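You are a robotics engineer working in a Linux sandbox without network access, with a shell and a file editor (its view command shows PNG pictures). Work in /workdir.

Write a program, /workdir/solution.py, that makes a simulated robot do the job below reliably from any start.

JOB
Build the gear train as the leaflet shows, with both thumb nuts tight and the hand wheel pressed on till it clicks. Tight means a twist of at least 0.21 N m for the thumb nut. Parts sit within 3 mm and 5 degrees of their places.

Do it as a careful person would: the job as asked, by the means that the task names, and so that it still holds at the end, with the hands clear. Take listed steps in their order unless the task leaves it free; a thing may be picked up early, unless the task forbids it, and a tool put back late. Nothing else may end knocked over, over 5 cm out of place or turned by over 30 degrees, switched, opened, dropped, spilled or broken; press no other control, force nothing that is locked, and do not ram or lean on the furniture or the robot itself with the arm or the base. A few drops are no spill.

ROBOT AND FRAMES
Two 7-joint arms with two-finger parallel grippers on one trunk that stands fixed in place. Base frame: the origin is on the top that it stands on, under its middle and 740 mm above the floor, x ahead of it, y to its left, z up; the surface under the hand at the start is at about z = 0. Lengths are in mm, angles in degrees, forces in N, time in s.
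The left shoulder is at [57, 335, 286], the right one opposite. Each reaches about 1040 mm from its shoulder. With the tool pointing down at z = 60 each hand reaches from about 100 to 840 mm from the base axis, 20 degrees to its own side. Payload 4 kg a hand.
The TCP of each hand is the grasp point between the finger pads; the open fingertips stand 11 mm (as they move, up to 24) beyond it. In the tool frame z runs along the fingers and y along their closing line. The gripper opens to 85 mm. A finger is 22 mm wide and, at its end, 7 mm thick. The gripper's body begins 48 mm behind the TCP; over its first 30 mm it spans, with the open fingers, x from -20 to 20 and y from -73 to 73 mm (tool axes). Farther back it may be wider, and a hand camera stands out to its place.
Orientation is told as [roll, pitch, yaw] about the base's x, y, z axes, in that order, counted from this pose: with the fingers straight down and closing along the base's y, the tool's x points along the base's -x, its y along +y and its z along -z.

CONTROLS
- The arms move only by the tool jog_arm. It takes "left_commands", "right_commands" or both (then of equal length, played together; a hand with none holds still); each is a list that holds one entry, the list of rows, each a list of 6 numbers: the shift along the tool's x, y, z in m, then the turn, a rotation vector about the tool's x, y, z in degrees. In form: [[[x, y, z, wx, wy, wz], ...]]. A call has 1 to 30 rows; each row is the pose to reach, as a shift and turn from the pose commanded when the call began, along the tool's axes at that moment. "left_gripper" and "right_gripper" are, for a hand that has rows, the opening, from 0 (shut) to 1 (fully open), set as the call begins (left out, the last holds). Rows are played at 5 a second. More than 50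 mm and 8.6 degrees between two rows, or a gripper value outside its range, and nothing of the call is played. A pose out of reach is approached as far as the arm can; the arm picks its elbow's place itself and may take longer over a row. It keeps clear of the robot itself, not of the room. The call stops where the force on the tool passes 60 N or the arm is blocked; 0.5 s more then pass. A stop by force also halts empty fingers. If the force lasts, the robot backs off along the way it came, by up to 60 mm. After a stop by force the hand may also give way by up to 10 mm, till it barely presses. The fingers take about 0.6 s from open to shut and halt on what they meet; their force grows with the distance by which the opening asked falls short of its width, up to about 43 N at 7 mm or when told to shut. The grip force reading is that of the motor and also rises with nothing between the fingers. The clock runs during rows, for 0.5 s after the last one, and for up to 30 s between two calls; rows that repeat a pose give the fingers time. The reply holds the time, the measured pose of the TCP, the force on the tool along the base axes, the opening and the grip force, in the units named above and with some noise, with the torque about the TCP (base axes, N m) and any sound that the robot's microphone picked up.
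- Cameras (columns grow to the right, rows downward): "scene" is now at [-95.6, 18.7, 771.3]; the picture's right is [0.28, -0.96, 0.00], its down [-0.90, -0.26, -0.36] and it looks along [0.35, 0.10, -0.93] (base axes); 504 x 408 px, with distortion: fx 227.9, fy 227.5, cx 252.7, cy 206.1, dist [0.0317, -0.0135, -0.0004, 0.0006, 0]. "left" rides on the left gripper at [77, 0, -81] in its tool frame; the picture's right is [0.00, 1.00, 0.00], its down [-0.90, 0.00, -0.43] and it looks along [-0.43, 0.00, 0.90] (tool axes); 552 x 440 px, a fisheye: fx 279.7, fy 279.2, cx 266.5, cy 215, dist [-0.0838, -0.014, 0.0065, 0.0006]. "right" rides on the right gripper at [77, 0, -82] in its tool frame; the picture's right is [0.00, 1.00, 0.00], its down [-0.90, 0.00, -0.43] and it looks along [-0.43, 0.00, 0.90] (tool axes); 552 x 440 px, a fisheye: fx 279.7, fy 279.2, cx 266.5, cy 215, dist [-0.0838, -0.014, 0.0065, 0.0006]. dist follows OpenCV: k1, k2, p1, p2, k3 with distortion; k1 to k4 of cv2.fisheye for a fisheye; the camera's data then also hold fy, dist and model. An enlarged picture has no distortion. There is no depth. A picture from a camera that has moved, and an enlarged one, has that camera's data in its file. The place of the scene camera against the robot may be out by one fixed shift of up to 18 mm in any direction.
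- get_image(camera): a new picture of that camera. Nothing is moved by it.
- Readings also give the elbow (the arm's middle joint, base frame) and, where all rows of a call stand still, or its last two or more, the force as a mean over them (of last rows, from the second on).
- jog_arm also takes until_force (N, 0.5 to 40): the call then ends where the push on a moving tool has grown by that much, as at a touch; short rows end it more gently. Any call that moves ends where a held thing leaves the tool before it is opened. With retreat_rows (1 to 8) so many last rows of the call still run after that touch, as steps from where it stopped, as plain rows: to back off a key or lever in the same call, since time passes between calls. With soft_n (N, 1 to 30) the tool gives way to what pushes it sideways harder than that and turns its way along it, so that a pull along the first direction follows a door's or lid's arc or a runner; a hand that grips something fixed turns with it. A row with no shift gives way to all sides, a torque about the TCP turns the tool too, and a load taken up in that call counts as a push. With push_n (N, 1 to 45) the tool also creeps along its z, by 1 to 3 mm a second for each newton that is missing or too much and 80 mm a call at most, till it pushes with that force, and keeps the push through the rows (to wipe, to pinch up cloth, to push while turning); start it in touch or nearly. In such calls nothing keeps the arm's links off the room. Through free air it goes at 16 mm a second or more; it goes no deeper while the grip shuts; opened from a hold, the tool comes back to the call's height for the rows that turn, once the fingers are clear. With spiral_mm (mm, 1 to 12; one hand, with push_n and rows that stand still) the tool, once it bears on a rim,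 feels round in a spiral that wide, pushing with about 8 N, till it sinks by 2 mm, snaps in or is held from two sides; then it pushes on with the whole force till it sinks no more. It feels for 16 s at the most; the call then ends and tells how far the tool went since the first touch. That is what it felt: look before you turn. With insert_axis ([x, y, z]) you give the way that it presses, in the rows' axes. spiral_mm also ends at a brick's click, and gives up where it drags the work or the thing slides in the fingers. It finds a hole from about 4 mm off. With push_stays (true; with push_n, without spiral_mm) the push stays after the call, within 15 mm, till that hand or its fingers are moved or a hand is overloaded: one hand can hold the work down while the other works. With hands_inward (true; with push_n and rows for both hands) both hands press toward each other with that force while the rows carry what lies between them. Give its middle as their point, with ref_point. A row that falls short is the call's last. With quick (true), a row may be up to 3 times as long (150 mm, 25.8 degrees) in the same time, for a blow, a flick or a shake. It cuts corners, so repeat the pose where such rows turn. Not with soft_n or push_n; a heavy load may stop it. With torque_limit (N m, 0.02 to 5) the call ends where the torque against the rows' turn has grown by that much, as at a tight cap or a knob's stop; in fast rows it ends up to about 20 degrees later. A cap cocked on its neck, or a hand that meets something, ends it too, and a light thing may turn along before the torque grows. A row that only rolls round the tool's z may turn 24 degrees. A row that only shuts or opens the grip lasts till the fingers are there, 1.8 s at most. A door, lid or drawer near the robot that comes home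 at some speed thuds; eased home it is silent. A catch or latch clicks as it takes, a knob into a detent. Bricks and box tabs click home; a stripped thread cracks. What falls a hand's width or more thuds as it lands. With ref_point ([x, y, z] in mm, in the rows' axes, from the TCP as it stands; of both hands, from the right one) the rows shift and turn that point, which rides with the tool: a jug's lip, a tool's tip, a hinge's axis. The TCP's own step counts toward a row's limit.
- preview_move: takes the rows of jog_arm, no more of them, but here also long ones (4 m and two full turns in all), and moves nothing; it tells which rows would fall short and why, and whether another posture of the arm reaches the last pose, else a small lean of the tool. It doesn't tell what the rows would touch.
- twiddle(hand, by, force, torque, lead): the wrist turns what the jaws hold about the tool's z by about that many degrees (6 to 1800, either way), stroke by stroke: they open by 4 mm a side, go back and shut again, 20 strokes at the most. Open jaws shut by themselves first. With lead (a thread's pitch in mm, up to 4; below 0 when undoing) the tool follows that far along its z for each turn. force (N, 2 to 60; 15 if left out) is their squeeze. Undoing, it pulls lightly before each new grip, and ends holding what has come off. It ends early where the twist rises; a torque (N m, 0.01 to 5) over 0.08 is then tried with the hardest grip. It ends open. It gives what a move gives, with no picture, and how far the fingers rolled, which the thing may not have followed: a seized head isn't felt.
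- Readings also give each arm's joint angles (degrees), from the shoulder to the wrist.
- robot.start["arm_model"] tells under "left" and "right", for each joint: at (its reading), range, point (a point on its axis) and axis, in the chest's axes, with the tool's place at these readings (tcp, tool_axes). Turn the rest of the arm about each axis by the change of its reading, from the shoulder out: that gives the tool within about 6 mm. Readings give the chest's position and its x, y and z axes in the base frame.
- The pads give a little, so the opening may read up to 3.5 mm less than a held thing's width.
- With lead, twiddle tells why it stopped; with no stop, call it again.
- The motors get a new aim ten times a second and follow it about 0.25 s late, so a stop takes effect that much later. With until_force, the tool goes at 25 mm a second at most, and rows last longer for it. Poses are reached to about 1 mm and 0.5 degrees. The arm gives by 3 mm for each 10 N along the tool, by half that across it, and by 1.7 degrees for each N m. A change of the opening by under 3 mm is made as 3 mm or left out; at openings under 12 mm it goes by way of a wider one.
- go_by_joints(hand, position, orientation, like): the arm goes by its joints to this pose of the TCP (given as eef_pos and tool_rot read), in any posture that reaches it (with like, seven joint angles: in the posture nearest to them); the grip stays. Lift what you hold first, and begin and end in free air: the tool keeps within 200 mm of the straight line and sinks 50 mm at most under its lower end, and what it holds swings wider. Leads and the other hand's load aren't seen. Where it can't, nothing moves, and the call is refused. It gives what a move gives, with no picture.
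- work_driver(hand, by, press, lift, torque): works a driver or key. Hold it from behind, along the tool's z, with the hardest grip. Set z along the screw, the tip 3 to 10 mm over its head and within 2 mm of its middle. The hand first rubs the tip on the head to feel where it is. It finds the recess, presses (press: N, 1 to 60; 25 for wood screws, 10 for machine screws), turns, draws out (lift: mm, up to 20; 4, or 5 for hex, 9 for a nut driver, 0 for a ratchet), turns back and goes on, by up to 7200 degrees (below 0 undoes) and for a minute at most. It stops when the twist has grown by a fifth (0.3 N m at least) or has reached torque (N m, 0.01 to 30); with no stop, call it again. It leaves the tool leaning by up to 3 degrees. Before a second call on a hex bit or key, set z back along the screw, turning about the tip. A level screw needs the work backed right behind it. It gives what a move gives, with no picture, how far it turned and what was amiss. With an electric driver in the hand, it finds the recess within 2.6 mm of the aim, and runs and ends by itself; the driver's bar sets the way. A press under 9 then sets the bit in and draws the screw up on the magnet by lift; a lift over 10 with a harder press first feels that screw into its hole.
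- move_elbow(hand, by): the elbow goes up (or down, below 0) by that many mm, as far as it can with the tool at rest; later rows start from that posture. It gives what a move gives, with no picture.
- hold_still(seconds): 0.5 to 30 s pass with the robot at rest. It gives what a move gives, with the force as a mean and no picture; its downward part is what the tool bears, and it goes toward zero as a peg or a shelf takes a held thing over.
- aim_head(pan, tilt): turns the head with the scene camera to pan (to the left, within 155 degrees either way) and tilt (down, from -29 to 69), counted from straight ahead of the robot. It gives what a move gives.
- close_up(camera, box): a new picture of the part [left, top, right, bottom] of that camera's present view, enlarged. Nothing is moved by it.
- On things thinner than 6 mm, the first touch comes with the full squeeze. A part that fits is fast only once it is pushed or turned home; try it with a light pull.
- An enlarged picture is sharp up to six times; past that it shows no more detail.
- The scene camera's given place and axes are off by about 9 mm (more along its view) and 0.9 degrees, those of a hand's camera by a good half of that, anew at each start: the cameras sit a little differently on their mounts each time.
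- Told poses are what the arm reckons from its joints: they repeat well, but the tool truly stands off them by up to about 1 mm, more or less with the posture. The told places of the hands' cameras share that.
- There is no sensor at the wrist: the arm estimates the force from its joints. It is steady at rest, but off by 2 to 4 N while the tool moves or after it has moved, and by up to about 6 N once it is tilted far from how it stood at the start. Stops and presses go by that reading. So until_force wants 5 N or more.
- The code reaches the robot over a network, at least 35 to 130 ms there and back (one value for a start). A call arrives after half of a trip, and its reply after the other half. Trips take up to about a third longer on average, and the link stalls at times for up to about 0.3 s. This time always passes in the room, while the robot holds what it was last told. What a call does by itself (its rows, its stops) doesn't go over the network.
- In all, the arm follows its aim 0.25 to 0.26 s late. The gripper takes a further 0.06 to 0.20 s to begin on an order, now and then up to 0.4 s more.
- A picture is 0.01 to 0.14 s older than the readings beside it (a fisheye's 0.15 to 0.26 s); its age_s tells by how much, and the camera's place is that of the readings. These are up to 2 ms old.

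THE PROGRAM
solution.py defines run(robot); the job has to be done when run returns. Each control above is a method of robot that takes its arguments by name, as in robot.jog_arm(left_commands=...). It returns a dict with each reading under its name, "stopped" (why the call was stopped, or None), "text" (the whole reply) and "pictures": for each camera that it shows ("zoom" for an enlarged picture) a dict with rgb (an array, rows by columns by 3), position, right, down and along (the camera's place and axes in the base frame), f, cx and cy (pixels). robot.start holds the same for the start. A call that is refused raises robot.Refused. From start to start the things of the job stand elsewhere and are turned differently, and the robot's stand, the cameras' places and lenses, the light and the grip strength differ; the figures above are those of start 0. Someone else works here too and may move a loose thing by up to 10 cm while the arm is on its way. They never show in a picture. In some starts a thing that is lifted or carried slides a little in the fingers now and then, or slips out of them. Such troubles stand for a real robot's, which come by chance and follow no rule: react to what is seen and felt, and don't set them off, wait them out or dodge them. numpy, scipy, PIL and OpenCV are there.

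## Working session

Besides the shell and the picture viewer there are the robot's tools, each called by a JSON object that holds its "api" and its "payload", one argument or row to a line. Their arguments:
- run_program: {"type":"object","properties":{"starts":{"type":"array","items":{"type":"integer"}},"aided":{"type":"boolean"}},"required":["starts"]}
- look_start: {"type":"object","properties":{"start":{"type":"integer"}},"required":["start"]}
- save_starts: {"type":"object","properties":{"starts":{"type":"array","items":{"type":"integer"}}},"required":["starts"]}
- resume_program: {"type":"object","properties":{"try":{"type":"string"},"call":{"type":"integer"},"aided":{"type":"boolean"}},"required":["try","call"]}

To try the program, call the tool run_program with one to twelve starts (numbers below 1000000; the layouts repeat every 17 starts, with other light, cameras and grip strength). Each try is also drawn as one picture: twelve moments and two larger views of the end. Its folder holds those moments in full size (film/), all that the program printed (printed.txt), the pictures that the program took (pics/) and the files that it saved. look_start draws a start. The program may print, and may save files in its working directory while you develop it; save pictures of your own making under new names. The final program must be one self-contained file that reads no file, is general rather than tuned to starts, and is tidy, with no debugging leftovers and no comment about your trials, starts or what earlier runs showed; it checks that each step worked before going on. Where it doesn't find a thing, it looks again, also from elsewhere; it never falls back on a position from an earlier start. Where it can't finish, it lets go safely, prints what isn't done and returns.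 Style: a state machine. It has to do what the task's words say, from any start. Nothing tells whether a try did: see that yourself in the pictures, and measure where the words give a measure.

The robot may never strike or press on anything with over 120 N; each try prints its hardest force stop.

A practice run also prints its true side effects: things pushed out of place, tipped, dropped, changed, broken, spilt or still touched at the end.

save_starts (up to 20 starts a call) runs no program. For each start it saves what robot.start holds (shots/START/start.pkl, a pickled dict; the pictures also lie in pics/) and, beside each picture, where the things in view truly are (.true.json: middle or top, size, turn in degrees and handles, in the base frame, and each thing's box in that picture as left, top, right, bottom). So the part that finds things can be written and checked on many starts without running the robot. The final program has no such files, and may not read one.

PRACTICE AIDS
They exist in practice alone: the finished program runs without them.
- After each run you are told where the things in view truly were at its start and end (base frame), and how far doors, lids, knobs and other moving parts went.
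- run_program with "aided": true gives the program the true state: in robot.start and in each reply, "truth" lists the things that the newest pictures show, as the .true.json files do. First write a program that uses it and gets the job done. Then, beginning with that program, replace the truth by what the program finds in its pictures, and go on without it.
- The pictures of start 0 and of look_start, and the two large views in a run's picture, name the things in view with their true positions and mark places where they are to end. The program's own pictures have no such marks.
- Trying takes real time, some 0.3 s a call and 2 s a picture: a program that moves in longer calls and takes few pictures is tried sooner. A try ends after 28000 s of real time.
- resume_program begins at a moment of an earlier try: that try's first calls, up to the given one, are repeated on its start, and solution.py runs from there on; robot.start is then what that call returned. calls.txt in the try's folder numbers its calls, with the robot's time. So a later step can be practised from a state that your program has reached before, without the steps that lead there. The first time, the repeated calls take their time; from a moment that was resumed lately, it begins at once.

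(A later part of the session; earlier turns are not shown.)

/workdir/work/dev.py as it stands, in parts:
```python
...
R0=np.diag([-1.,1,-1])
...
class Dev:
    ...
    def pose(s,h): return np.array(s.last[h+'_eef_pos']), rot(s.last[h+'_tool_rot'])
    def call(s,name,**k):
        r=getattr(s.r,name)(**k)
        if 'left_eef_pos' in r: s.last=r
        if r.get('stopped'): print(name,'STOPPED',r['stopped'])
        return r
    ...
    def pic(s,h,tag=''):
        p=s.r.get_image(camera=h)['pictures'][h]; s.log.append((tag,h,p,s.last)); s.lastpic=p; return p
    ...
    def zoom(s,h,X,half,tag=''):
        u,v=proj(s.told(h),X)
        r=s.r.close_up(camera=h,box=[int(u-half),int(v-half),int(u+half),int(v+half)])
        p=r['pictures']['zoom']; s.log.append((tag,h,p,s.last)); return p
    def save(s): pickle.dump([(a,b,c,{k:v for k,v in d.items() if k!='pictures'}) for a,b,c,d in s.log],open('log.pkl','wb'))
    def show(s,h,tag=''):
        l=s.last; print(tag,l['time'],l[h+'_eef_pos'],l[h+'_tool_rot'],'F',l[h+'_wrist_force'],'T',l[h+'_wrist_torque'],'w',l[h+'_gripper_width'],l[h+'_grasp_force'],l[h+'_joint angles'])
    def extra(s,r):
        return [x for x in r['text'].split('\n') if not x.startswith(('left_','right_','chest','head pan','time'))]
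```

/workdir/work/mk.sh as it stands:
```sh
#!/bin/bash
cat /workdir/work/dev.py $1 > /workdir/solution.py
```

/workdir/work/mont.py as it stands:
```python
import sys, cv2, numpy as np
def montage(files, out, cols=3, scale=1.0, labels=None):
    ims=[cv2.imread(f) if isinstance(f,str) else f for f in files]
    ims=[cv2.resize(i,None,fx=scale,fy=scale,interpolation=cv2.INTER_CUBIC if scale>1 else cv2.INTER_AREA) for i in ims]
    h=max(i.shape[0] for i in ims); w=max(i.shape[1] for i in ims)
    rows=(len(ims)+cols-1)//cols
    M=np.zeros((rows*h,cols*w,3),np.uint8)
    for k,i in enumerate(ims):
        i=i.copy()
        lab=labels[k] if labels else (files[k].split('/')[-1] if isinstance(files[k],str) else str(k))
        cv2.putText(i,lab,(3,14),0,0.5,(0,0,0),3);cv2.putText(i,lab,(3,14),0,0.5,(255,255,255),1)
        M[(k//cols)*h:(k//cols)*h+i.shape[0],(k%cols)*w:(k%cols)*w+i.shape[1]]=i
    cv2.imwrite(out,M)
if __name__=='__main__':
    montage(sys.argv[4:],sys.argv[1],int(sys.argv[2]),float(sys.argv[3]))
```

{"api": "run_program", "payload": {
  "starts": [3],
  "aided": true
}}

```text
start 3: the program ran to its end; ended at 37 s after 40 calls; force stops 0; side effects: none; picture: runs/004_start3/film.png
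truly, at the start (base frame, mm): red gear middle [330.0, 368.0, 20.0], turned -55.0 degrees; yellow gear middle [243.0, 577.0, 20.0], turned -163.0 degrees; green gear middle [227.0, 460.0, 15.0], turned -154.0 degrees; short spacer middle [138.0, 327.0, 5.0], turned -103.0 degrees; blue pinion middle [373.0, 96.0, 32.0], turned -89.0 degrees; long pillar middle [354.0, 305.0, 21.0], turned -85.0 degrees; long pillar middle [357.0, 140.0, 21.0], turned -163.0 degrees; bearing bridge middle [310.0, 200.0, 19.0], turned -90.0 degrees; thumb nut middle [48.0, 201.0, 8.0], turned -26.0 degrees; thumb nut middle [322.0, 5.0, 8.0], turned -163.0 degrees; hand wheel middle [171.0, -153.0, 11.0], turned -86.0 degrees; leaflet middle [510.0, 215.0, 133.0], turned -89.0 degrees; pliers middle [748.0, 401.0, 18.0], turned 90.0 degrees
truly, at the end (base frame, mm): red gear middle [330.0, 368.0, 20.0], turned -55.0 degrees; yellow gear middle [243.0, 577.0, 20.0], turned -163.0 degrees; green gear middle [227.0, 460.0, 15.0], turned -154.0 degrees; short spacer middle [138.0, 327.0, 5.0], turned -103.0 degrees; blue pinion middle [373.0, 96.0, 32.0], turned -89.0 degrees; long pillar middle [354.0, 305.0, 21.0], turned -85.0 degrees; long pillar middle [357.0, 140.0, 21.0], turned -163.0 degrees; bearing bridge middle [310.0, 200.0, 19.0], turned -90.0 degrees; thumb nut middle [48.0, 201.0, 8.0], turned -26.0 degrees; thumb nut middle [322.0, 5.0, 8.0], turned -163.0 degrees; hand wheel middle [171.0, -153.0, 11.0], turned -86.0 degrees; leaflet middle [510.0, 215.0, 133.0], turned -89.0 degrees
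5, 0.2, -0.14] w 85.1 0.1 [-67.2, -23.1, -78.5, 132.8, -27.7, 55.4, -173.7]
0 10.1 [240.0, 199.9, 180.0] [0.0, 0.0, 0.0] F [0.1, 0.0, 0.8] T [0.17, 0.1, -0.07] w 85.1 0.0 [-67.6, -24.1, -77.8, 132.9, -28.8, 56.2, -172.0]
0 11.1 [240.0, 199.9, 180.0] [0.0, 0.0, 0.0] F [-1.2, 0.3, 1.3] T [0.0, -0.06, -0.08] w 85.1 0.1 [-68.1, -25.4, -77.0, 132.9, -29.9, 57.1, -170.2]
-90 14.4 [240.0, 200.2, 180.5] [0.0, -0.3, -90.2] F [-0.7, -1.4, 1.7] T [0.28, -0.06, -0.15] w 85.1 0.0 [-64.0, -5.6, -90.7, 132.9, -8.1, 47.2, -111.0]
-90 15.4 [240.2, 199.7, 180.2] [0.1, 0.2, -89.8] F [0.6, -0.3, 2.2] T [0.05, 0.17, -0.16] w 85.1 0.1 [-64.6, -6.5, -91.2, 132.8, -8.6, 47.4, -111.1]
-90 16.4 [240.3, 199.7, 180.2] [0.1, 0.2, -89.8] F [0.6, -0.3, 2.2] T [0.04, 0.18, -0.16] w 85.1 0.1 [-64.6, -6.5, -91.2, 132.8, -8.6, 47.4, -111.1]
90 21.5 [239.7, 202.7, 178.6] [0.0, 0.4, 73.2] F [1.6, -2.0, 0.0] T [0.49, -0.02, -0.02] w 85.1 0.1 [-107.0, -80.7, -37.3, 134.0, -42.1, 117.4, -175.4]
90 22.3 [239.2, 203.7, 178.9] [0.0, 0.5, 73.7] F [1.2, -1.5, 0.3] T [0.41, 0.09, -0.04] w 85.1 0.2 [-107.2, -80.6, -37.2, 134.1, -42.0, 117.2, -175.6]
90 23.1 [238.5, 204.5, 179.0] [0.0, 0.5, 74.2] F [0.6, -1.1, 0.3] T [0.26, -0.08, 0.04] w 85.1 0.1 [-107.3, -80.6, -37.1, 134.3, -41.8, 117.2, -175.8]
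45 24.8 [240.2, 200.4, 180.0] [-0.4, 0.1, 45.1] F [-0.8, -1.4, 0.1] T [0.37, 0.04, -0.08] w 85.1 0.0 [-100.5, -75.6, -42.8, 133.6, -44.9, 110.3, -156.3]
45 25.8 [240.2, 200.4, 179.8] [0.1, -0.1, 45.1] F [-1.1, -1.4, 0.2] T [0.37, -0.11, -0.05] w 85.1 0.0 [-100.5, -76.1, -42.9, 133.3, -44.8, 110.5, -156.6]
45 26.8 [239.3, 199.8, 179.9] [0.1, -0.1, 45.1] F [-0.5, -1.7, 0.1] T [0.42, 0.03, -0.11] w 85.1 0.0 [-100.3, -76.1, -42.8, 133.4, -44.8, 110.5, -156.7]
0.75 28.9 [239.4, 199.8, 179.9] [0.1, -0.1, 45.1] F [-0.3, -1.8, 0.0] T [0.44, 0.06, -0.11] w 64.4 0.2 [-100.3, -76.1, -42.8, 133.4, -44.8, 110.5, -156.7]
0.5 31.0 [239.4, 199.8, 179.8] [0.1, -0.1, 45.1] F [-0.5, -1.3, -0.1] T [0.37, 0.02, -0.11] w 42.4 0.0 [-100.3, -76.1, -42.8, 133.4, -44.8, 110.5, -156.7]
0.3 33.1 [239.4, 199.8, 179.8] [0.1, -0.1, 45.1] F [-0.4, -1.5, -0.2] T [0.4, 0.04, -0.11] w 25.3 0.1 [-100.3, -76.1, -42.8, 133.4, -44.8, 110.5, -156.7]
0.15 34.9 [239.4, 199.8, 179.8] [0.1, -0.1, 45.1] F [-0.7, -1.5, 0.1] T [0.4, 0.0, -0.11] w 12.3 0.1 [-100.3, -76.1, -42.8, 133.4, -44.8, 110.5, -156.7]
0 36.8 [239.4, 199.8, 179.7] [0.1, -0.1, 45.1] F [-0.3, -1.4, 0.0] T [0.4, 0.07, -0.12] w 0.0 34.2 [-100.3, -76.1, -42.8, 133.4, -44.8, 110.5, -156.7]
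```

```bash
cd /workdir; head -c 4200 runs/004_start3/printed.txt; ls runs/004_start3 runs/004_start3/pics | grep -v json | tr '\n' ' '; python3 work/mont.py work/m.png 3 1.0 $(ls runs/004_start3/pics/0[0-9][0-9]_*.png | grep -v 000_ | head -6)
```

```text
/workdir/runs/004_start3 ['.link', 'solution.py', 'printed.txt', 'pics']
[240, 200, 200] 0 {'stopped': None, 'text': 'every row is in reach', 'every row is in reach': '', 'truth': [{'name': 'red gear', 'centre': [330.0, 368.0, 20.0], 'size': [52.0, 52.0, 40.0], 'yaw': -55.0, 'tilt': 0, 'foot_top_z': [0.0, 40.0]}, {'name': 'yellow gear', 'centre': [243.0, 577.0, 20.0], 'size': [52.0, 52.0, 40.0], 'yaw': -163.0, 'tilt': 0, 'foot_top_z': [0.0, 40.0]}, {'name': 'green gear', 'centre': [227.0, 460.0, 15.0], 'size': [52.0, 52.0, 30.0], 'yaw': -154.0, 'tilt': 0, 'foot_top_z': [0.0, 30.0]}, {'name': 'short spacer', 'centre': [138.0, 327.0, 5.0], 'size': [15.0, 15.0, 10.0], 'yaw': -103.0, 'tilt': 0, 'foot_top_z': [0.0, 10.0]}, {'name': 'blue pinion', 'centre': [373.0, 96.0, 32.0], 'size': [28.0, 27.0, 64.0], 'yaw': -89.0, 'tilt': 0, 'foot_top_z': [0.0, 64.0]}, {'name': 'long pillar', 'centre': [354.0, 305.0, 21.0], 'size': [18.0, 18.0, 43.0], 'yaw': -85.0, 'tilt': 0, 'foot_top_z': [0.0, 43.0]}, {'name': 'long pillar', 'centre': [357.0, 140.0, 21.0], 'size': [18.0, 18.0, 43.0], 'yaw': -163.0, 'tilt': 0, 'foot_top_z': [0.0, 43.0]}, {'name': 'bearing bridge', 'centre': [310.0, 200.0, 19.0], 'size': [224.0, 26.0, 6.0], 'yaw': -90.0, 'tilt': 0, 'foot_top_z': [16.0, 22.0]}, {'name': 'thumb nut', 'centre': [48.0, 201.0, 8.0], 'size': [28.0, 27.0, 15.0], 'yaw': -26.0, 'tilt': 0, 'foot_top_z': [0.0, 15.0]}, {'name': 'thumb nut', 'centre': [322.0, 5.0, 8.0], 'size': [28.0, 27.0, 15.0], 'yaw': -163.0, 'tilt': 0, 'foot_top_z': [0.0, 15.0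]}, {'name': 'hand wheel', 'centre': [171.0, -153.0, 11.0], 'size': [35.0, 35.0, 22.0], 'yaw': -86.0, 'tilt': 0, 'foot_top_z': [0.0, 22.0]}, {'name': 'leaflet', 'centre': [510.0, 215.0, 133.0], 'size': [420.0, 193.0, 265.0], 'yaw': -89.0, 'tilt': 0, 'foot_top_z': [0.0, 265.0]}, {'name': 'pliers', 'centre': [748.0, 401.0, 18.0], 'size': [173.0, 40.0, 16.0], 'yaw': 90.0, 'tilt': 1, 'foot_top_z': [8.0, 27.0], 'handles': [[740.0, 361.0, 17.0]]}], 'pictures': {}}
[48, 201, 30] 0 {'stopped': None, 'text': 'left hand would fall short: row 2 (row 2: joint 4, 7 at its end (1 is at the shoulder); short by 253.0 mm and 0.0 degrees; no clear posture reaches the last pose from here; it does with the tool turned by [21.0, 21.0, 0.0] degrees about the base axes)', 'left hand would fall short': 'row 2 (row 2: joint 4, 7 at its end (1 is at the shoulder); short by 253.0 mm and 0.0 degrees; no clear posture reaches the last pose from here; it does with the tool turned by [21.0, 21.0, 0.0] degrees about the base axes)', 'truth': [{'name': 'red gear', 'centre': [330.0, 368.0, 20.0], 'size': [52.0, 52.0, 40.0], 'yaw': -55.0, 'tilt': 0, 'foot_top_z': [0.0, 40.0]}, {'name': 'yellow gear', 'centre': [243.0, 577.0, 20.0], 'size': [52.0, 52.0, 40.0], 'yaw': -163.0, 'tilt': 0, 'foot_top_z': [0.0, 40.0]}, {'name': 'green gear', 'centre': [227.0, 460.0, 15.0], 'size': [52.0, 52.0, 30.0], 'yaw': -154.0, 'tilt': 0, 'foot_top_z': [0.0, 30.0]}, {'name': 'short spacer', 'centre': [138.0, 327.0, 5.0], 'size': [15.0, 15.0, 10.0], 'yaw': -103.0, 'tilt': 0, 'foot_top_z': [0.0, 10.0]}, {'name': 'blue pinion', 'centre': [373.0, 96.0, 32.0], 'size': [28.0, 27.0, 64.0], 'yaw': -89.0, 'tilt': 0, 'foot_top_z': [0.0, 64.0]}, {'name': 'long pillar', 'centre': [354.0, 305.0, 21.0], 'size': [18.0, 18.0, 43.0], 'yaw':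 -85.0, 'tilt': 0, 'foot_top_z': [0.0, 43.0]}, {'name': 'long pillar', 'centre': [357.0, 140.0, 21.0], 'size': [18.0, 18.0, 43.0], 'yaw': -163.0, 'tilt': 0, 'foot_top_z': [0.0, 43.0]}, {'name': 'bearing bridge', 'centre': [310.0, 200.0, 19.0], 'size': [224.0, 26.0, 6.0], 'yaw': -90.0, 'tilt': 0, 'foot_top_z': [16.0, 22.0]}, {'name': 'thumb nut', 'centre': [48.0, 201.0, 8.0], 'size': [28.0, 27.0, 15.0], 'yaw': -26.0, 'tilt': 0, 'foot_top_z': [0.0, 15.0]}, {'name': 'thumb nut', 'centre': [322.0, 5.0, 8.0], 'size': [28.0, 27.0, 15.0], 'yaw': -163.0, 'tilt': 0, 'foot_top_z': [0.0, 15.0]}, {'name': 'hand wheel', 'centre': [171.0, -153.0, 11.0], 'size': [35.0, 35.0, 22.0], 'yaw': -86.0, 'tilt': 0, 'foot_top_z': [0.0, 22.0]}, {'name': 'leaflet', 'centre': [510.0, 215.0, 133.0], 'size': [420.0, 193.0, 265.0], 'yaw': -89.0, 'tilt': 0, 'foot_top_z': [0.0, runs/004_start3: calls.txt film film.png log.pkl pics printed.txt solution.py  runs/004_start3/pics: 000_left.png 000_right.png 000_scene.png 016_left.png 017_zoom.png 022_left.png 023_zoom.png 028_left.png 029_zoom.png 034_left.png 035_zoom.png 037_left.png 039_left.png 042_left.png 044_left.png 046_left.png 
```

View /workdir/work/m.png

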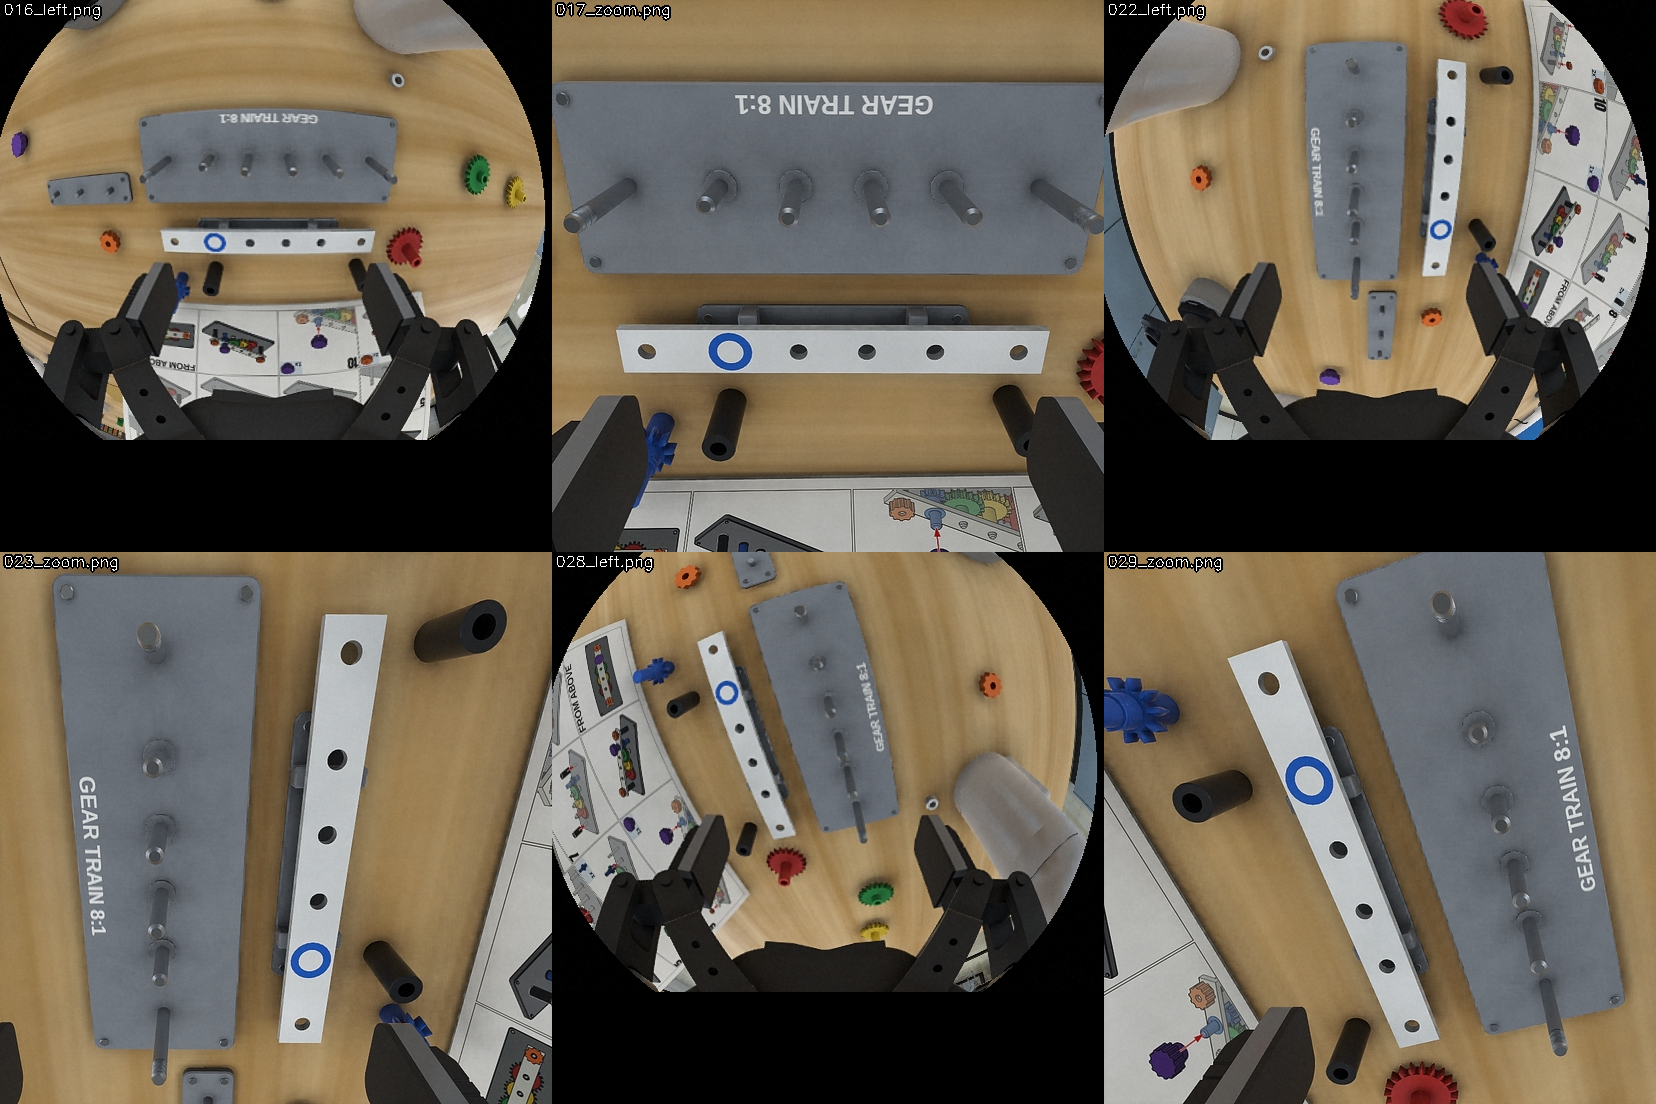

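```bash
cd /workdir; sed -e "s/, 'truth.*//" -e "s/', 'left hand would.*//" runs/004_start3/printed.txt | head -12 | cut -c1-420;  python3 work/mont.py work/m.png 3 1.0 $(ls runs/004_start3/pics/0[0-9][0-9]_left.png | tail -6); cat runs/004_start3/calls.txt | tail -3; ls -la --time-style=full-iso runs/004_start3
```

```text
/workdir/runs/004_start3 ['.link', 'solution.py', 'printed.txt', 'pics']
[240, 200, 200] 0 {'stopped': None, 'text': 'every row is in reach', 'every row is in reach': ''
[48, 201, 30] 0 {'stopped': None, 'text': 'left hand would fall short: row 2 (row 2: joint 4, 7 at its end (1 is at the shoulder); short by 253.0 mm and 0.0 degrees; no clear posture reaches the last pose from here; it does with the tool turned by [21.0, 21.0, 0.0] degrees about the base axes)
[48, 201, 30] 90 {'stopped': None, 'text': 'left hand would fall short: row 1, 2 (row 1: joint 4 at its end (1 is at the shoulder); short by 8.0 mm and 1.0 degrees; no clear posture reaches the last pose from here; it does with the tool turned by [21.0, 21.0, 0.0] degrees about the base axes)
[138, 327, 30] 0 {'stopped': None, 'text': 'left hand would fall short: row 2 (row 2: joint 4 at its end (1 is at the shoulder); short by 159.0 mm and 0.0 degrees; no clear posture reaches the last pose from here)
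[42, 65, 30] 0 {'stopped': None, 'text': 'left hand would fall short: row 2 (row 2: joint 4, 7 at its end (1 is at the shoulder); short by 269.0 mm and 0.0 degrees; no clear posture reaches the last pose from here)
[42, 65, 30] 180 {'stopped': None, 'text': "left hand would fall short: row 1, 2 (row 1: the arm would meet the robot's body; short by 41.0 mm and 12.0 degrees; no clear posture reaches the last pose from here)", 'left hand would fall short': "row 1, 2 (row 1: the arm would meet the robot's body; short by 41.0 mm and 12.0 degrees; no clear posture reaches the last pose from here)"
[2, -109, 60] 0 {'stopped': None, 'text': "left hand would fall short: row 2 (row 2: the arm would meet the robot's body; short by 267.0 mm and 0.0 degrees; another posture of the arm reaches the last pose)", 'left hand would fall short': "row 2 (row 2: the arm would meet the robot's body; short by 267.0 mm and 0.0 degrees; another posture of the arm reaches the last pose)"
[900, 0, 30] 0 {'stopped': None, 'text': 'left hand would fall short: row 2 (row 2: joint 7 at its end (1 is at the shoulder); short by 247.0 mm and 0.0 degrees; no clear posture reaches the last pose from here)
 5.7 [299.4, 400.5, 249.8] [0.0, 0.0, 0.0] F [1.1, 0.2, 0.2] T [0.21, 0.26, -0.07] w 85.1 0.0 [33.8, -7.5, 45.7, 122.8, 6.1, 62.5, -171.2]
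0 9.1 [239.9, 199.8, 179.8] [0.1, 0.1, 0.0] F [0.5, 0.2, 0.8] T [0.15, 0.2, -0.14] w 85.1 0.1 [-67.2, -23.1, -78.5, 132.8, -27.7, 55.4, -173.7]
0 10.1 [240.0, 199.9, 180.0] [0.0, 0.0, 0.0] F [0.1, 0.0, 0.8] T [0.17, 0.1, -0.07] w 85.1 0.0 [-67.6, -24.1, -77.8, 132.9, -28.8, 56.2, -172.0]
38 35.0 s get_image
39 36.8 s jog_arm
40 36.9 s get_image
total 11128
drwxr-xr-x 4 agent agent     4096 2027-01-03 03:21:48.483161874 +0000 .
drwxr-xr-x 5 agent agent     4096 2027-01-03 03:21:04.043160249 +0000 ..
-rw-r--r-- 1 agent agent      767 1970-01-01 00:00:00.000000000 +0000 calls.txt
drwxr-xr-x 2 agent agent     4096 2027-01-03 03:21:48.475161873 +0000 film
-rw-r--r-- 1 agent agent  1085783 1970-01-01 00:00:00.000000000 +0000 film.png
-rw-r--r-- 1 agent agent 10254503 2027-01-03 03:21:42.503161655 +0000 log.pkl
drwxr-xr-x 2 agent agent     4096 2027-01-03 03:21:42.490273347 +0000 pics
-rw-r--r-- 1 agent agent    20593 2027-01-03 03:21:41.626820538 +0000 printed.txt
-rw-r--r-- 1 agent agent     3737 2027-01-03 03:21:04.050243898 +0000 solution.py
```

View /workdir/work/m.png

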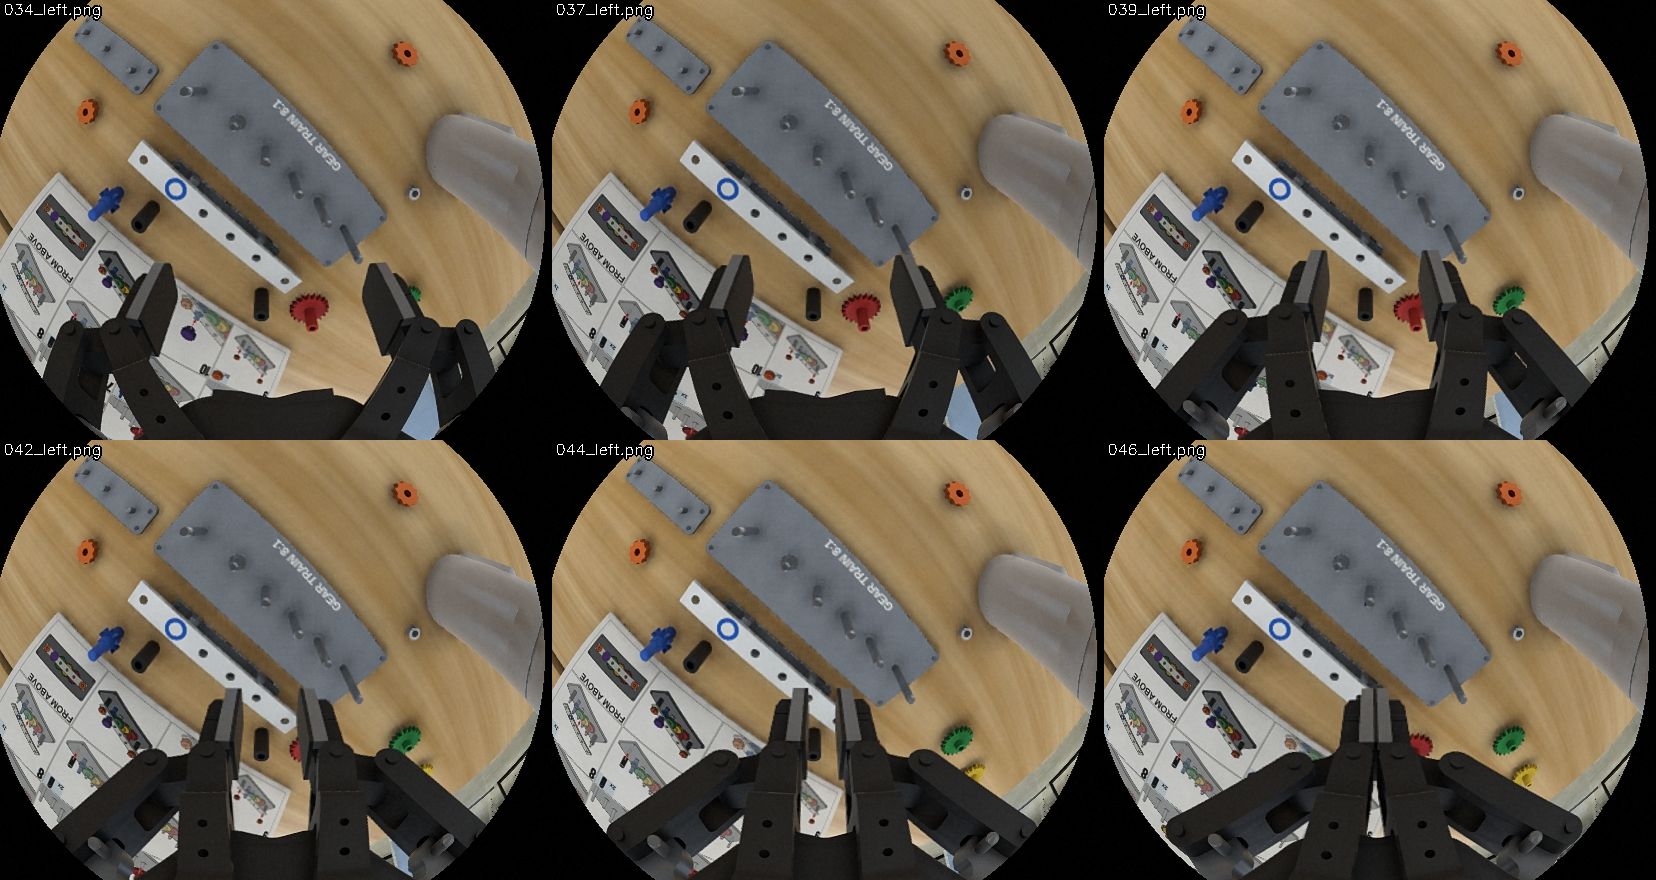

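```bash
cd /workdir; cat >> work/dev.py <<'E'
SH={'left':np.array([60,330.]),'right':np.array([60,-330.])}
def wrap(a): return (a+180)%360-180
def az(h,P): return math.degrees(math.atan2(P[1]-SH[h][1],P[0]-SH[h][0]))
def Rphi(phi,tilt=0):
    return Ro.from_euler('z',phi+180,degrees=True).as_matrix()@Ro.from_euler('y',tilt,degrees=True).as_matrix()@R0
def goto(s,h,P,phi,tilt=0,grip=None):
    p,R=s.pose(h); P=np.array(P,float)
    j7=s.last[h+'_joint angles'][6]*(1 if h=='right' else -1)
    phi0=math.degrees(math.atan2(R[1,1],R[0,1]))+90
    t0=-math.degrees(math.asin(np.clip(R[2,0],-1,1)))*-1
    psi0=j7+wrap(phi0-az(h,p)-j7); psi1=wrap(phi-az(h,P))
    a0=az(h,p); a1=a0+wrap(az(h,P)-a0)
    turn=(a1+psi1)-(a0+psi0)
    n=int(max(1,np.ceil(np.linalg.norm(P-p)/35),np.ceil(np.hypot(turn,tilt-t0)/7.5)))
    poses=[(p+(P-p)*(i+1)/n,Rphi(phi0+turn*(i+1)/n,t0+(tilt-t0)*(i+1)/n)) for i in range(n)]
    poses+=[poses[-1]]
    for k in range(0,len(poses),20):
        p,R=s.pose(h)
        rows=[list(map(float,np.r_[R.T@(a-p)/1000,Ro.from_matrix(R.T@b).as_rotvec(degrees=True)])) for a,b in poses[k:k+20]]
        kw={h+'_commands':[rows]}
        if grip is not None: kw[h+'_gripper']=grip
        r=s.call('jog_arm',**kw)
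    return r
Dev.goto=goto
E
cat > work/e2.py <<'E'
def run(robot):
    d=Dev(robot); h='right'
    d.goto('left',[420,520,330],100); d.show('left')
    d.goto(h,[250,20,340],180); d.show(h)
    C=np.array([240,200,0.])
    for phi in (180,135,90,45,0,-45):
        d.goto(h,C+[10,0,170],phi); d.call('hold_still',seconds=0.5); d.show(h,phi); print(d.extra(d.last))
        d.pic(h,'cal'); 
        for y in (-60,60): d.zoom(h,C+[30,y,10],95,'cal')
    # side views of the pins
    for y in (-98,-36,36,98):
        d.goto(h,C+[-20,y,150],180); 
        d.goto(h,C+[-50,y,75],180,-25); d.call('hold_still',seconds=0.5); d.show(h)
        d.zoom(h,C+[0,y,35],70,'pin')
    d.goto(h,C+[0,0,170],180)
    for nm,X,phi in [('red',[330,368,20],240),('pillar',[354,305,21],200),('pinion',[373,96,32],180),('nut',[322,5,8],180),('wheel',[171,-53,11],150),('spacer',[138,327,5],0)]:
        X=np.array(X,float); u=np.array([math.cos(math.radians(phi)),math.sin(math.radians(phi)),0])
        if nm in('wheel',): continue
        d.goto(h,[*(X+u*20)[:2],170],phi); d.show(h,nm)
        d.goto(h,[*(X+u*20)[:2],115],phi); d.call('hold_still',seconds=0.5)
        d.zoom(h,X,60,nm)
        d.goto(h,[*(X+u*20)[:2],170],phi)
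    d.pic(h)
    d.save()
E
work/mk.sh work/e2.py
```

```text
(no output)
```

{"api": "run_program", "payload": {
  "starts": [3],
  "aided": true
}}

```text
start 3: the program ran to its end; ended at 79 s after 77 calls; force stops 0; side effects: none; picture: runs/005_start3/film.png
truly, at the start (base frame, mm): red gear middle [330.0, 368.0, 20.0], turned -55.0 degrees; yellow gear middle [243.0, 577.0, 20.0], turned -163.0 degrees; green gear middle [227.0, 460.0, 15.0], turned -154.0 degrees; short spacer middle [138.0, 327.0, 5.0], turned -103.0 degrees; blue pinion middle [373.0, 96.0, 32.0], turned -89.0 degrees; long pillar middle [354.0, 305.0, 21.0], turned -85.0 degrees; long pillar middle [357.0, 140.0, 21.0], turned -163.0 degrees; bearing bridge middle [310.0, 200.0, 19.0], turned -90.0 degrees; thumb nut middle [48.0, 201.0, 8.0], turned -26.0 degrees; thumb nut middle [322.0, 5.0, 8.0], turned -163.0 degrees; hand wheel middle [171.0, -153.0, 11.0], turned -86.0 degrees; leaflet middle [510.0, 215.0, 133.0], turned -89.0 degrees; pliers middle [748.0, 401.0, 18.0], turned 90.0 degrees
truly, at the end (base frame, mm): red gear middle [330.0, 368.0, 20.0], turned -55.0 degrees; yellow gear middle [243.0, 577.0, 20.0], turned -163.0 degrees; green gear middle [227.0, 460.0, 15.0], turned -154.0 degrees; short spacer middle [138.0, 327.0, 5.0], turned -103.0 degrees; blue pinion middle [373.0, 96.0, 32.0], turned -89.0 degrees; long pillar middle [354.0, 305.0, 21.0], turned -85.0 degrees; long pillar middle [357.0, 140.0, 21.0], turned -163.0 degrees; bearing bridge middle [310.0, 200.0, 19.0], turned -90.0 degrees; thumb nut middle [48.0, 201.0, 8.0], turned -26.0 degrees; thumb nut middle [322.0, 5.0, 8.0], turned -163.0 degrees; hand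 wheel middle [171.0, -153.0, 11.0], turned -86.0 degrees; leaflet middle [510.0, 215.0, 133.0], turned -89.0 degrees
 3.0 [419.7, 520.4, 329.9] [0.0, -0.1, -80.1] F [-0.6, -0.9, 0.7] T [0.27, -0.05, -0.11] w 85.1 0.0 [1.4, 14.9, 39.1, 87.7, -9.5, 80.8, -61.6]
 4.5 [249.8, 19.9, 339.8] [0.0, -0.1, 0.0] F [-0.6, 0.9, -0.1] T [-0.11, -0.12, 0.0] w 85.1 0.0 [56.5, 12.2, -6.2, 86.7, 1.4, 81.2, 117.2]
180 8.0 [250.1, 200.4, 170.0] [0.0, -0.1, 0.0] F [-0.6, 1.0, 0.7] T [-0.1, -0.2, 0.03] w 85.1 0.0 [67.0, 41.1, -5.9, 72.5, 4.3, 66.7, 106.8]
[]
135 11.5 [249.8, 200.2, 170.5] [-0.1, 0.1, -44.9] F [-1.3, 0.2, 0.1] T [-0.02, -0.29, 0.04] w 85.1 0.1 [72.9, 40.7, 5.2, 72.7, -3.8, 66.8, 67.7]
[]
90 15.1 [250.3, 199.9, 169.4] [-0.1, -0.3, -90.1] F [0.7, 1.6, 0.9] T [-0.28, 0.16, 0.02] w 85.1 0.0 [78.9, 41.3, 16.6, 72.8, -11.7, 67.8, 28.1]
[]
45 18.4 [250.2, 200.5, 170.3] [-0.3, 0.4, -134.9] F [-1.4, -0.1, 0.3] T [0.08, -0.25, -0.04] w 85.1 0.0 [84.9, 42.0, 27.9, 74.0, -19.9, 68.2, -10.8]
[]
0 21.9 [249.7, 199.1, 170.1] [0.0, 0.1, 179.7] F [-1.2, 0.3, 0.3] T [0.07, -0.24, 0.06] w 85.1 0.0 [90.2, 44.2, 38.9, 74.1, -27.6, 70.9, -50.8]
[]
-45 25.2 [249.7, 199.8, 169.6] [0.0, 0.0, 135.2] F [-0.3, 0.7, 0.8] T [0.04, -0.18, 0.19] w 85.1 0.0 [94.7, 47.2, 49.3, 74.0, -35.2, 74.2, -90.2]
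[]
 35.5 [189.9, 102.2, 75.3] [0.3, -24.8, 0.3] F [-0.8, -1.4, -0.3] T [0.13, -0.04, 0.18] w 85.1 0.1 [98.9, 37.9, 13.2, 109.4, 29.3, 36.0, 67.6]
 39.9 [188.9, 164.1, 74.9] [0.0, -24.9, -0.3] F [-0.5, 0.6, 1.3] T [-0.12, 0.05, 0.04] w 85.1 0.0 [96.5, 43.3, 10.4, 96.0, 26.1, 43.9, 71.4]
 43.8 [200.7, 236.1, 101.2] [0.2, -16.4, -0.2] F [-0.3, 1.1, -0.6] T [0.0, -0.19, 0.1] w 85.1 0.2 [85.9, 46.8, 2.6, 77.1, 17.5, 55.5, 85.8]
 46.5 [200.7, 236.1, 101.3] [0.2, -16.4, -0.2] F [-0.6, 1.3, -0.7] T [-0.04, -0.23, 0.09] w 85.1 0.2 [85.9, 46.8, 2.6, 77.1, 17.5, 55.5, 85.8]
red 50.5 [311.5, 333.0, 168.1] [-0.1, 0.1, 53.4] F [-1.0, -0.3, 1.7] T [0.03, -0.33, -0.02] w 85.1 0.1 [69.0, 74.6, -15.9, 1.2, 15.9, 104.3, 164.0]
pillar 57.0 [335.4, 298.5, 170.4] [0.0, 0.0, 20.0] F [-1.1, 0.8, 0.5] T [0.01, -0.05, 0.0] w 85.1 0.0 [64.9, 62.3, -6.2, 28.2, 5.5, 89.6, 132.2]
pinion 62.6 [352.4, 95.4, 170.6] [0.0, 0.2, 0.0] F [0.2, 1.3, 0.7] T [-0.26, -0.14, 0.04] w 85.1 0.0 [53.7, 35.1, -2.6, 83.6, 1.5, 61.5, 123.5]
nut 67.5 [301.2, 5.2, 169.8] [0.1, -0.1, -0.4] F [-0.1, 1.0, 1.1] T [-0.05, -0.09, 0.04] w 85.1 0.0 [51.3, 23.2, -3.9, 104.9, 2.0, 51.9, 123.5]
spacer 76.6 [186.6, 264.5, 169.6] [0.0, -0.1, -145.0] F [0.1, -0.2, 0.9] T [0.19, -0.04, 0.02] w 85.1 0.0 [91.3, 48.9, 30.6, 61.1, -23.3, 75.6, -29.0]
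```

```bash
cd /workdir; python3 - <<'E'
import sys,pickle,cv2; sys.path.insert(0,'work')
from mont import montage
L=pickle.load(open('runs/005_start3/log.pkl','rb'))
S=[(t,p) for t,h,p,l in L if t!='cal']
S=[S[i] for i in (0,1,2,4,5,6,7,8,9)]
montage([p['rgb'][...,::-1] for t,p in S],'work/m.png',3,1.0,[t for t,p in S])
E
```

```text
(no output)
```

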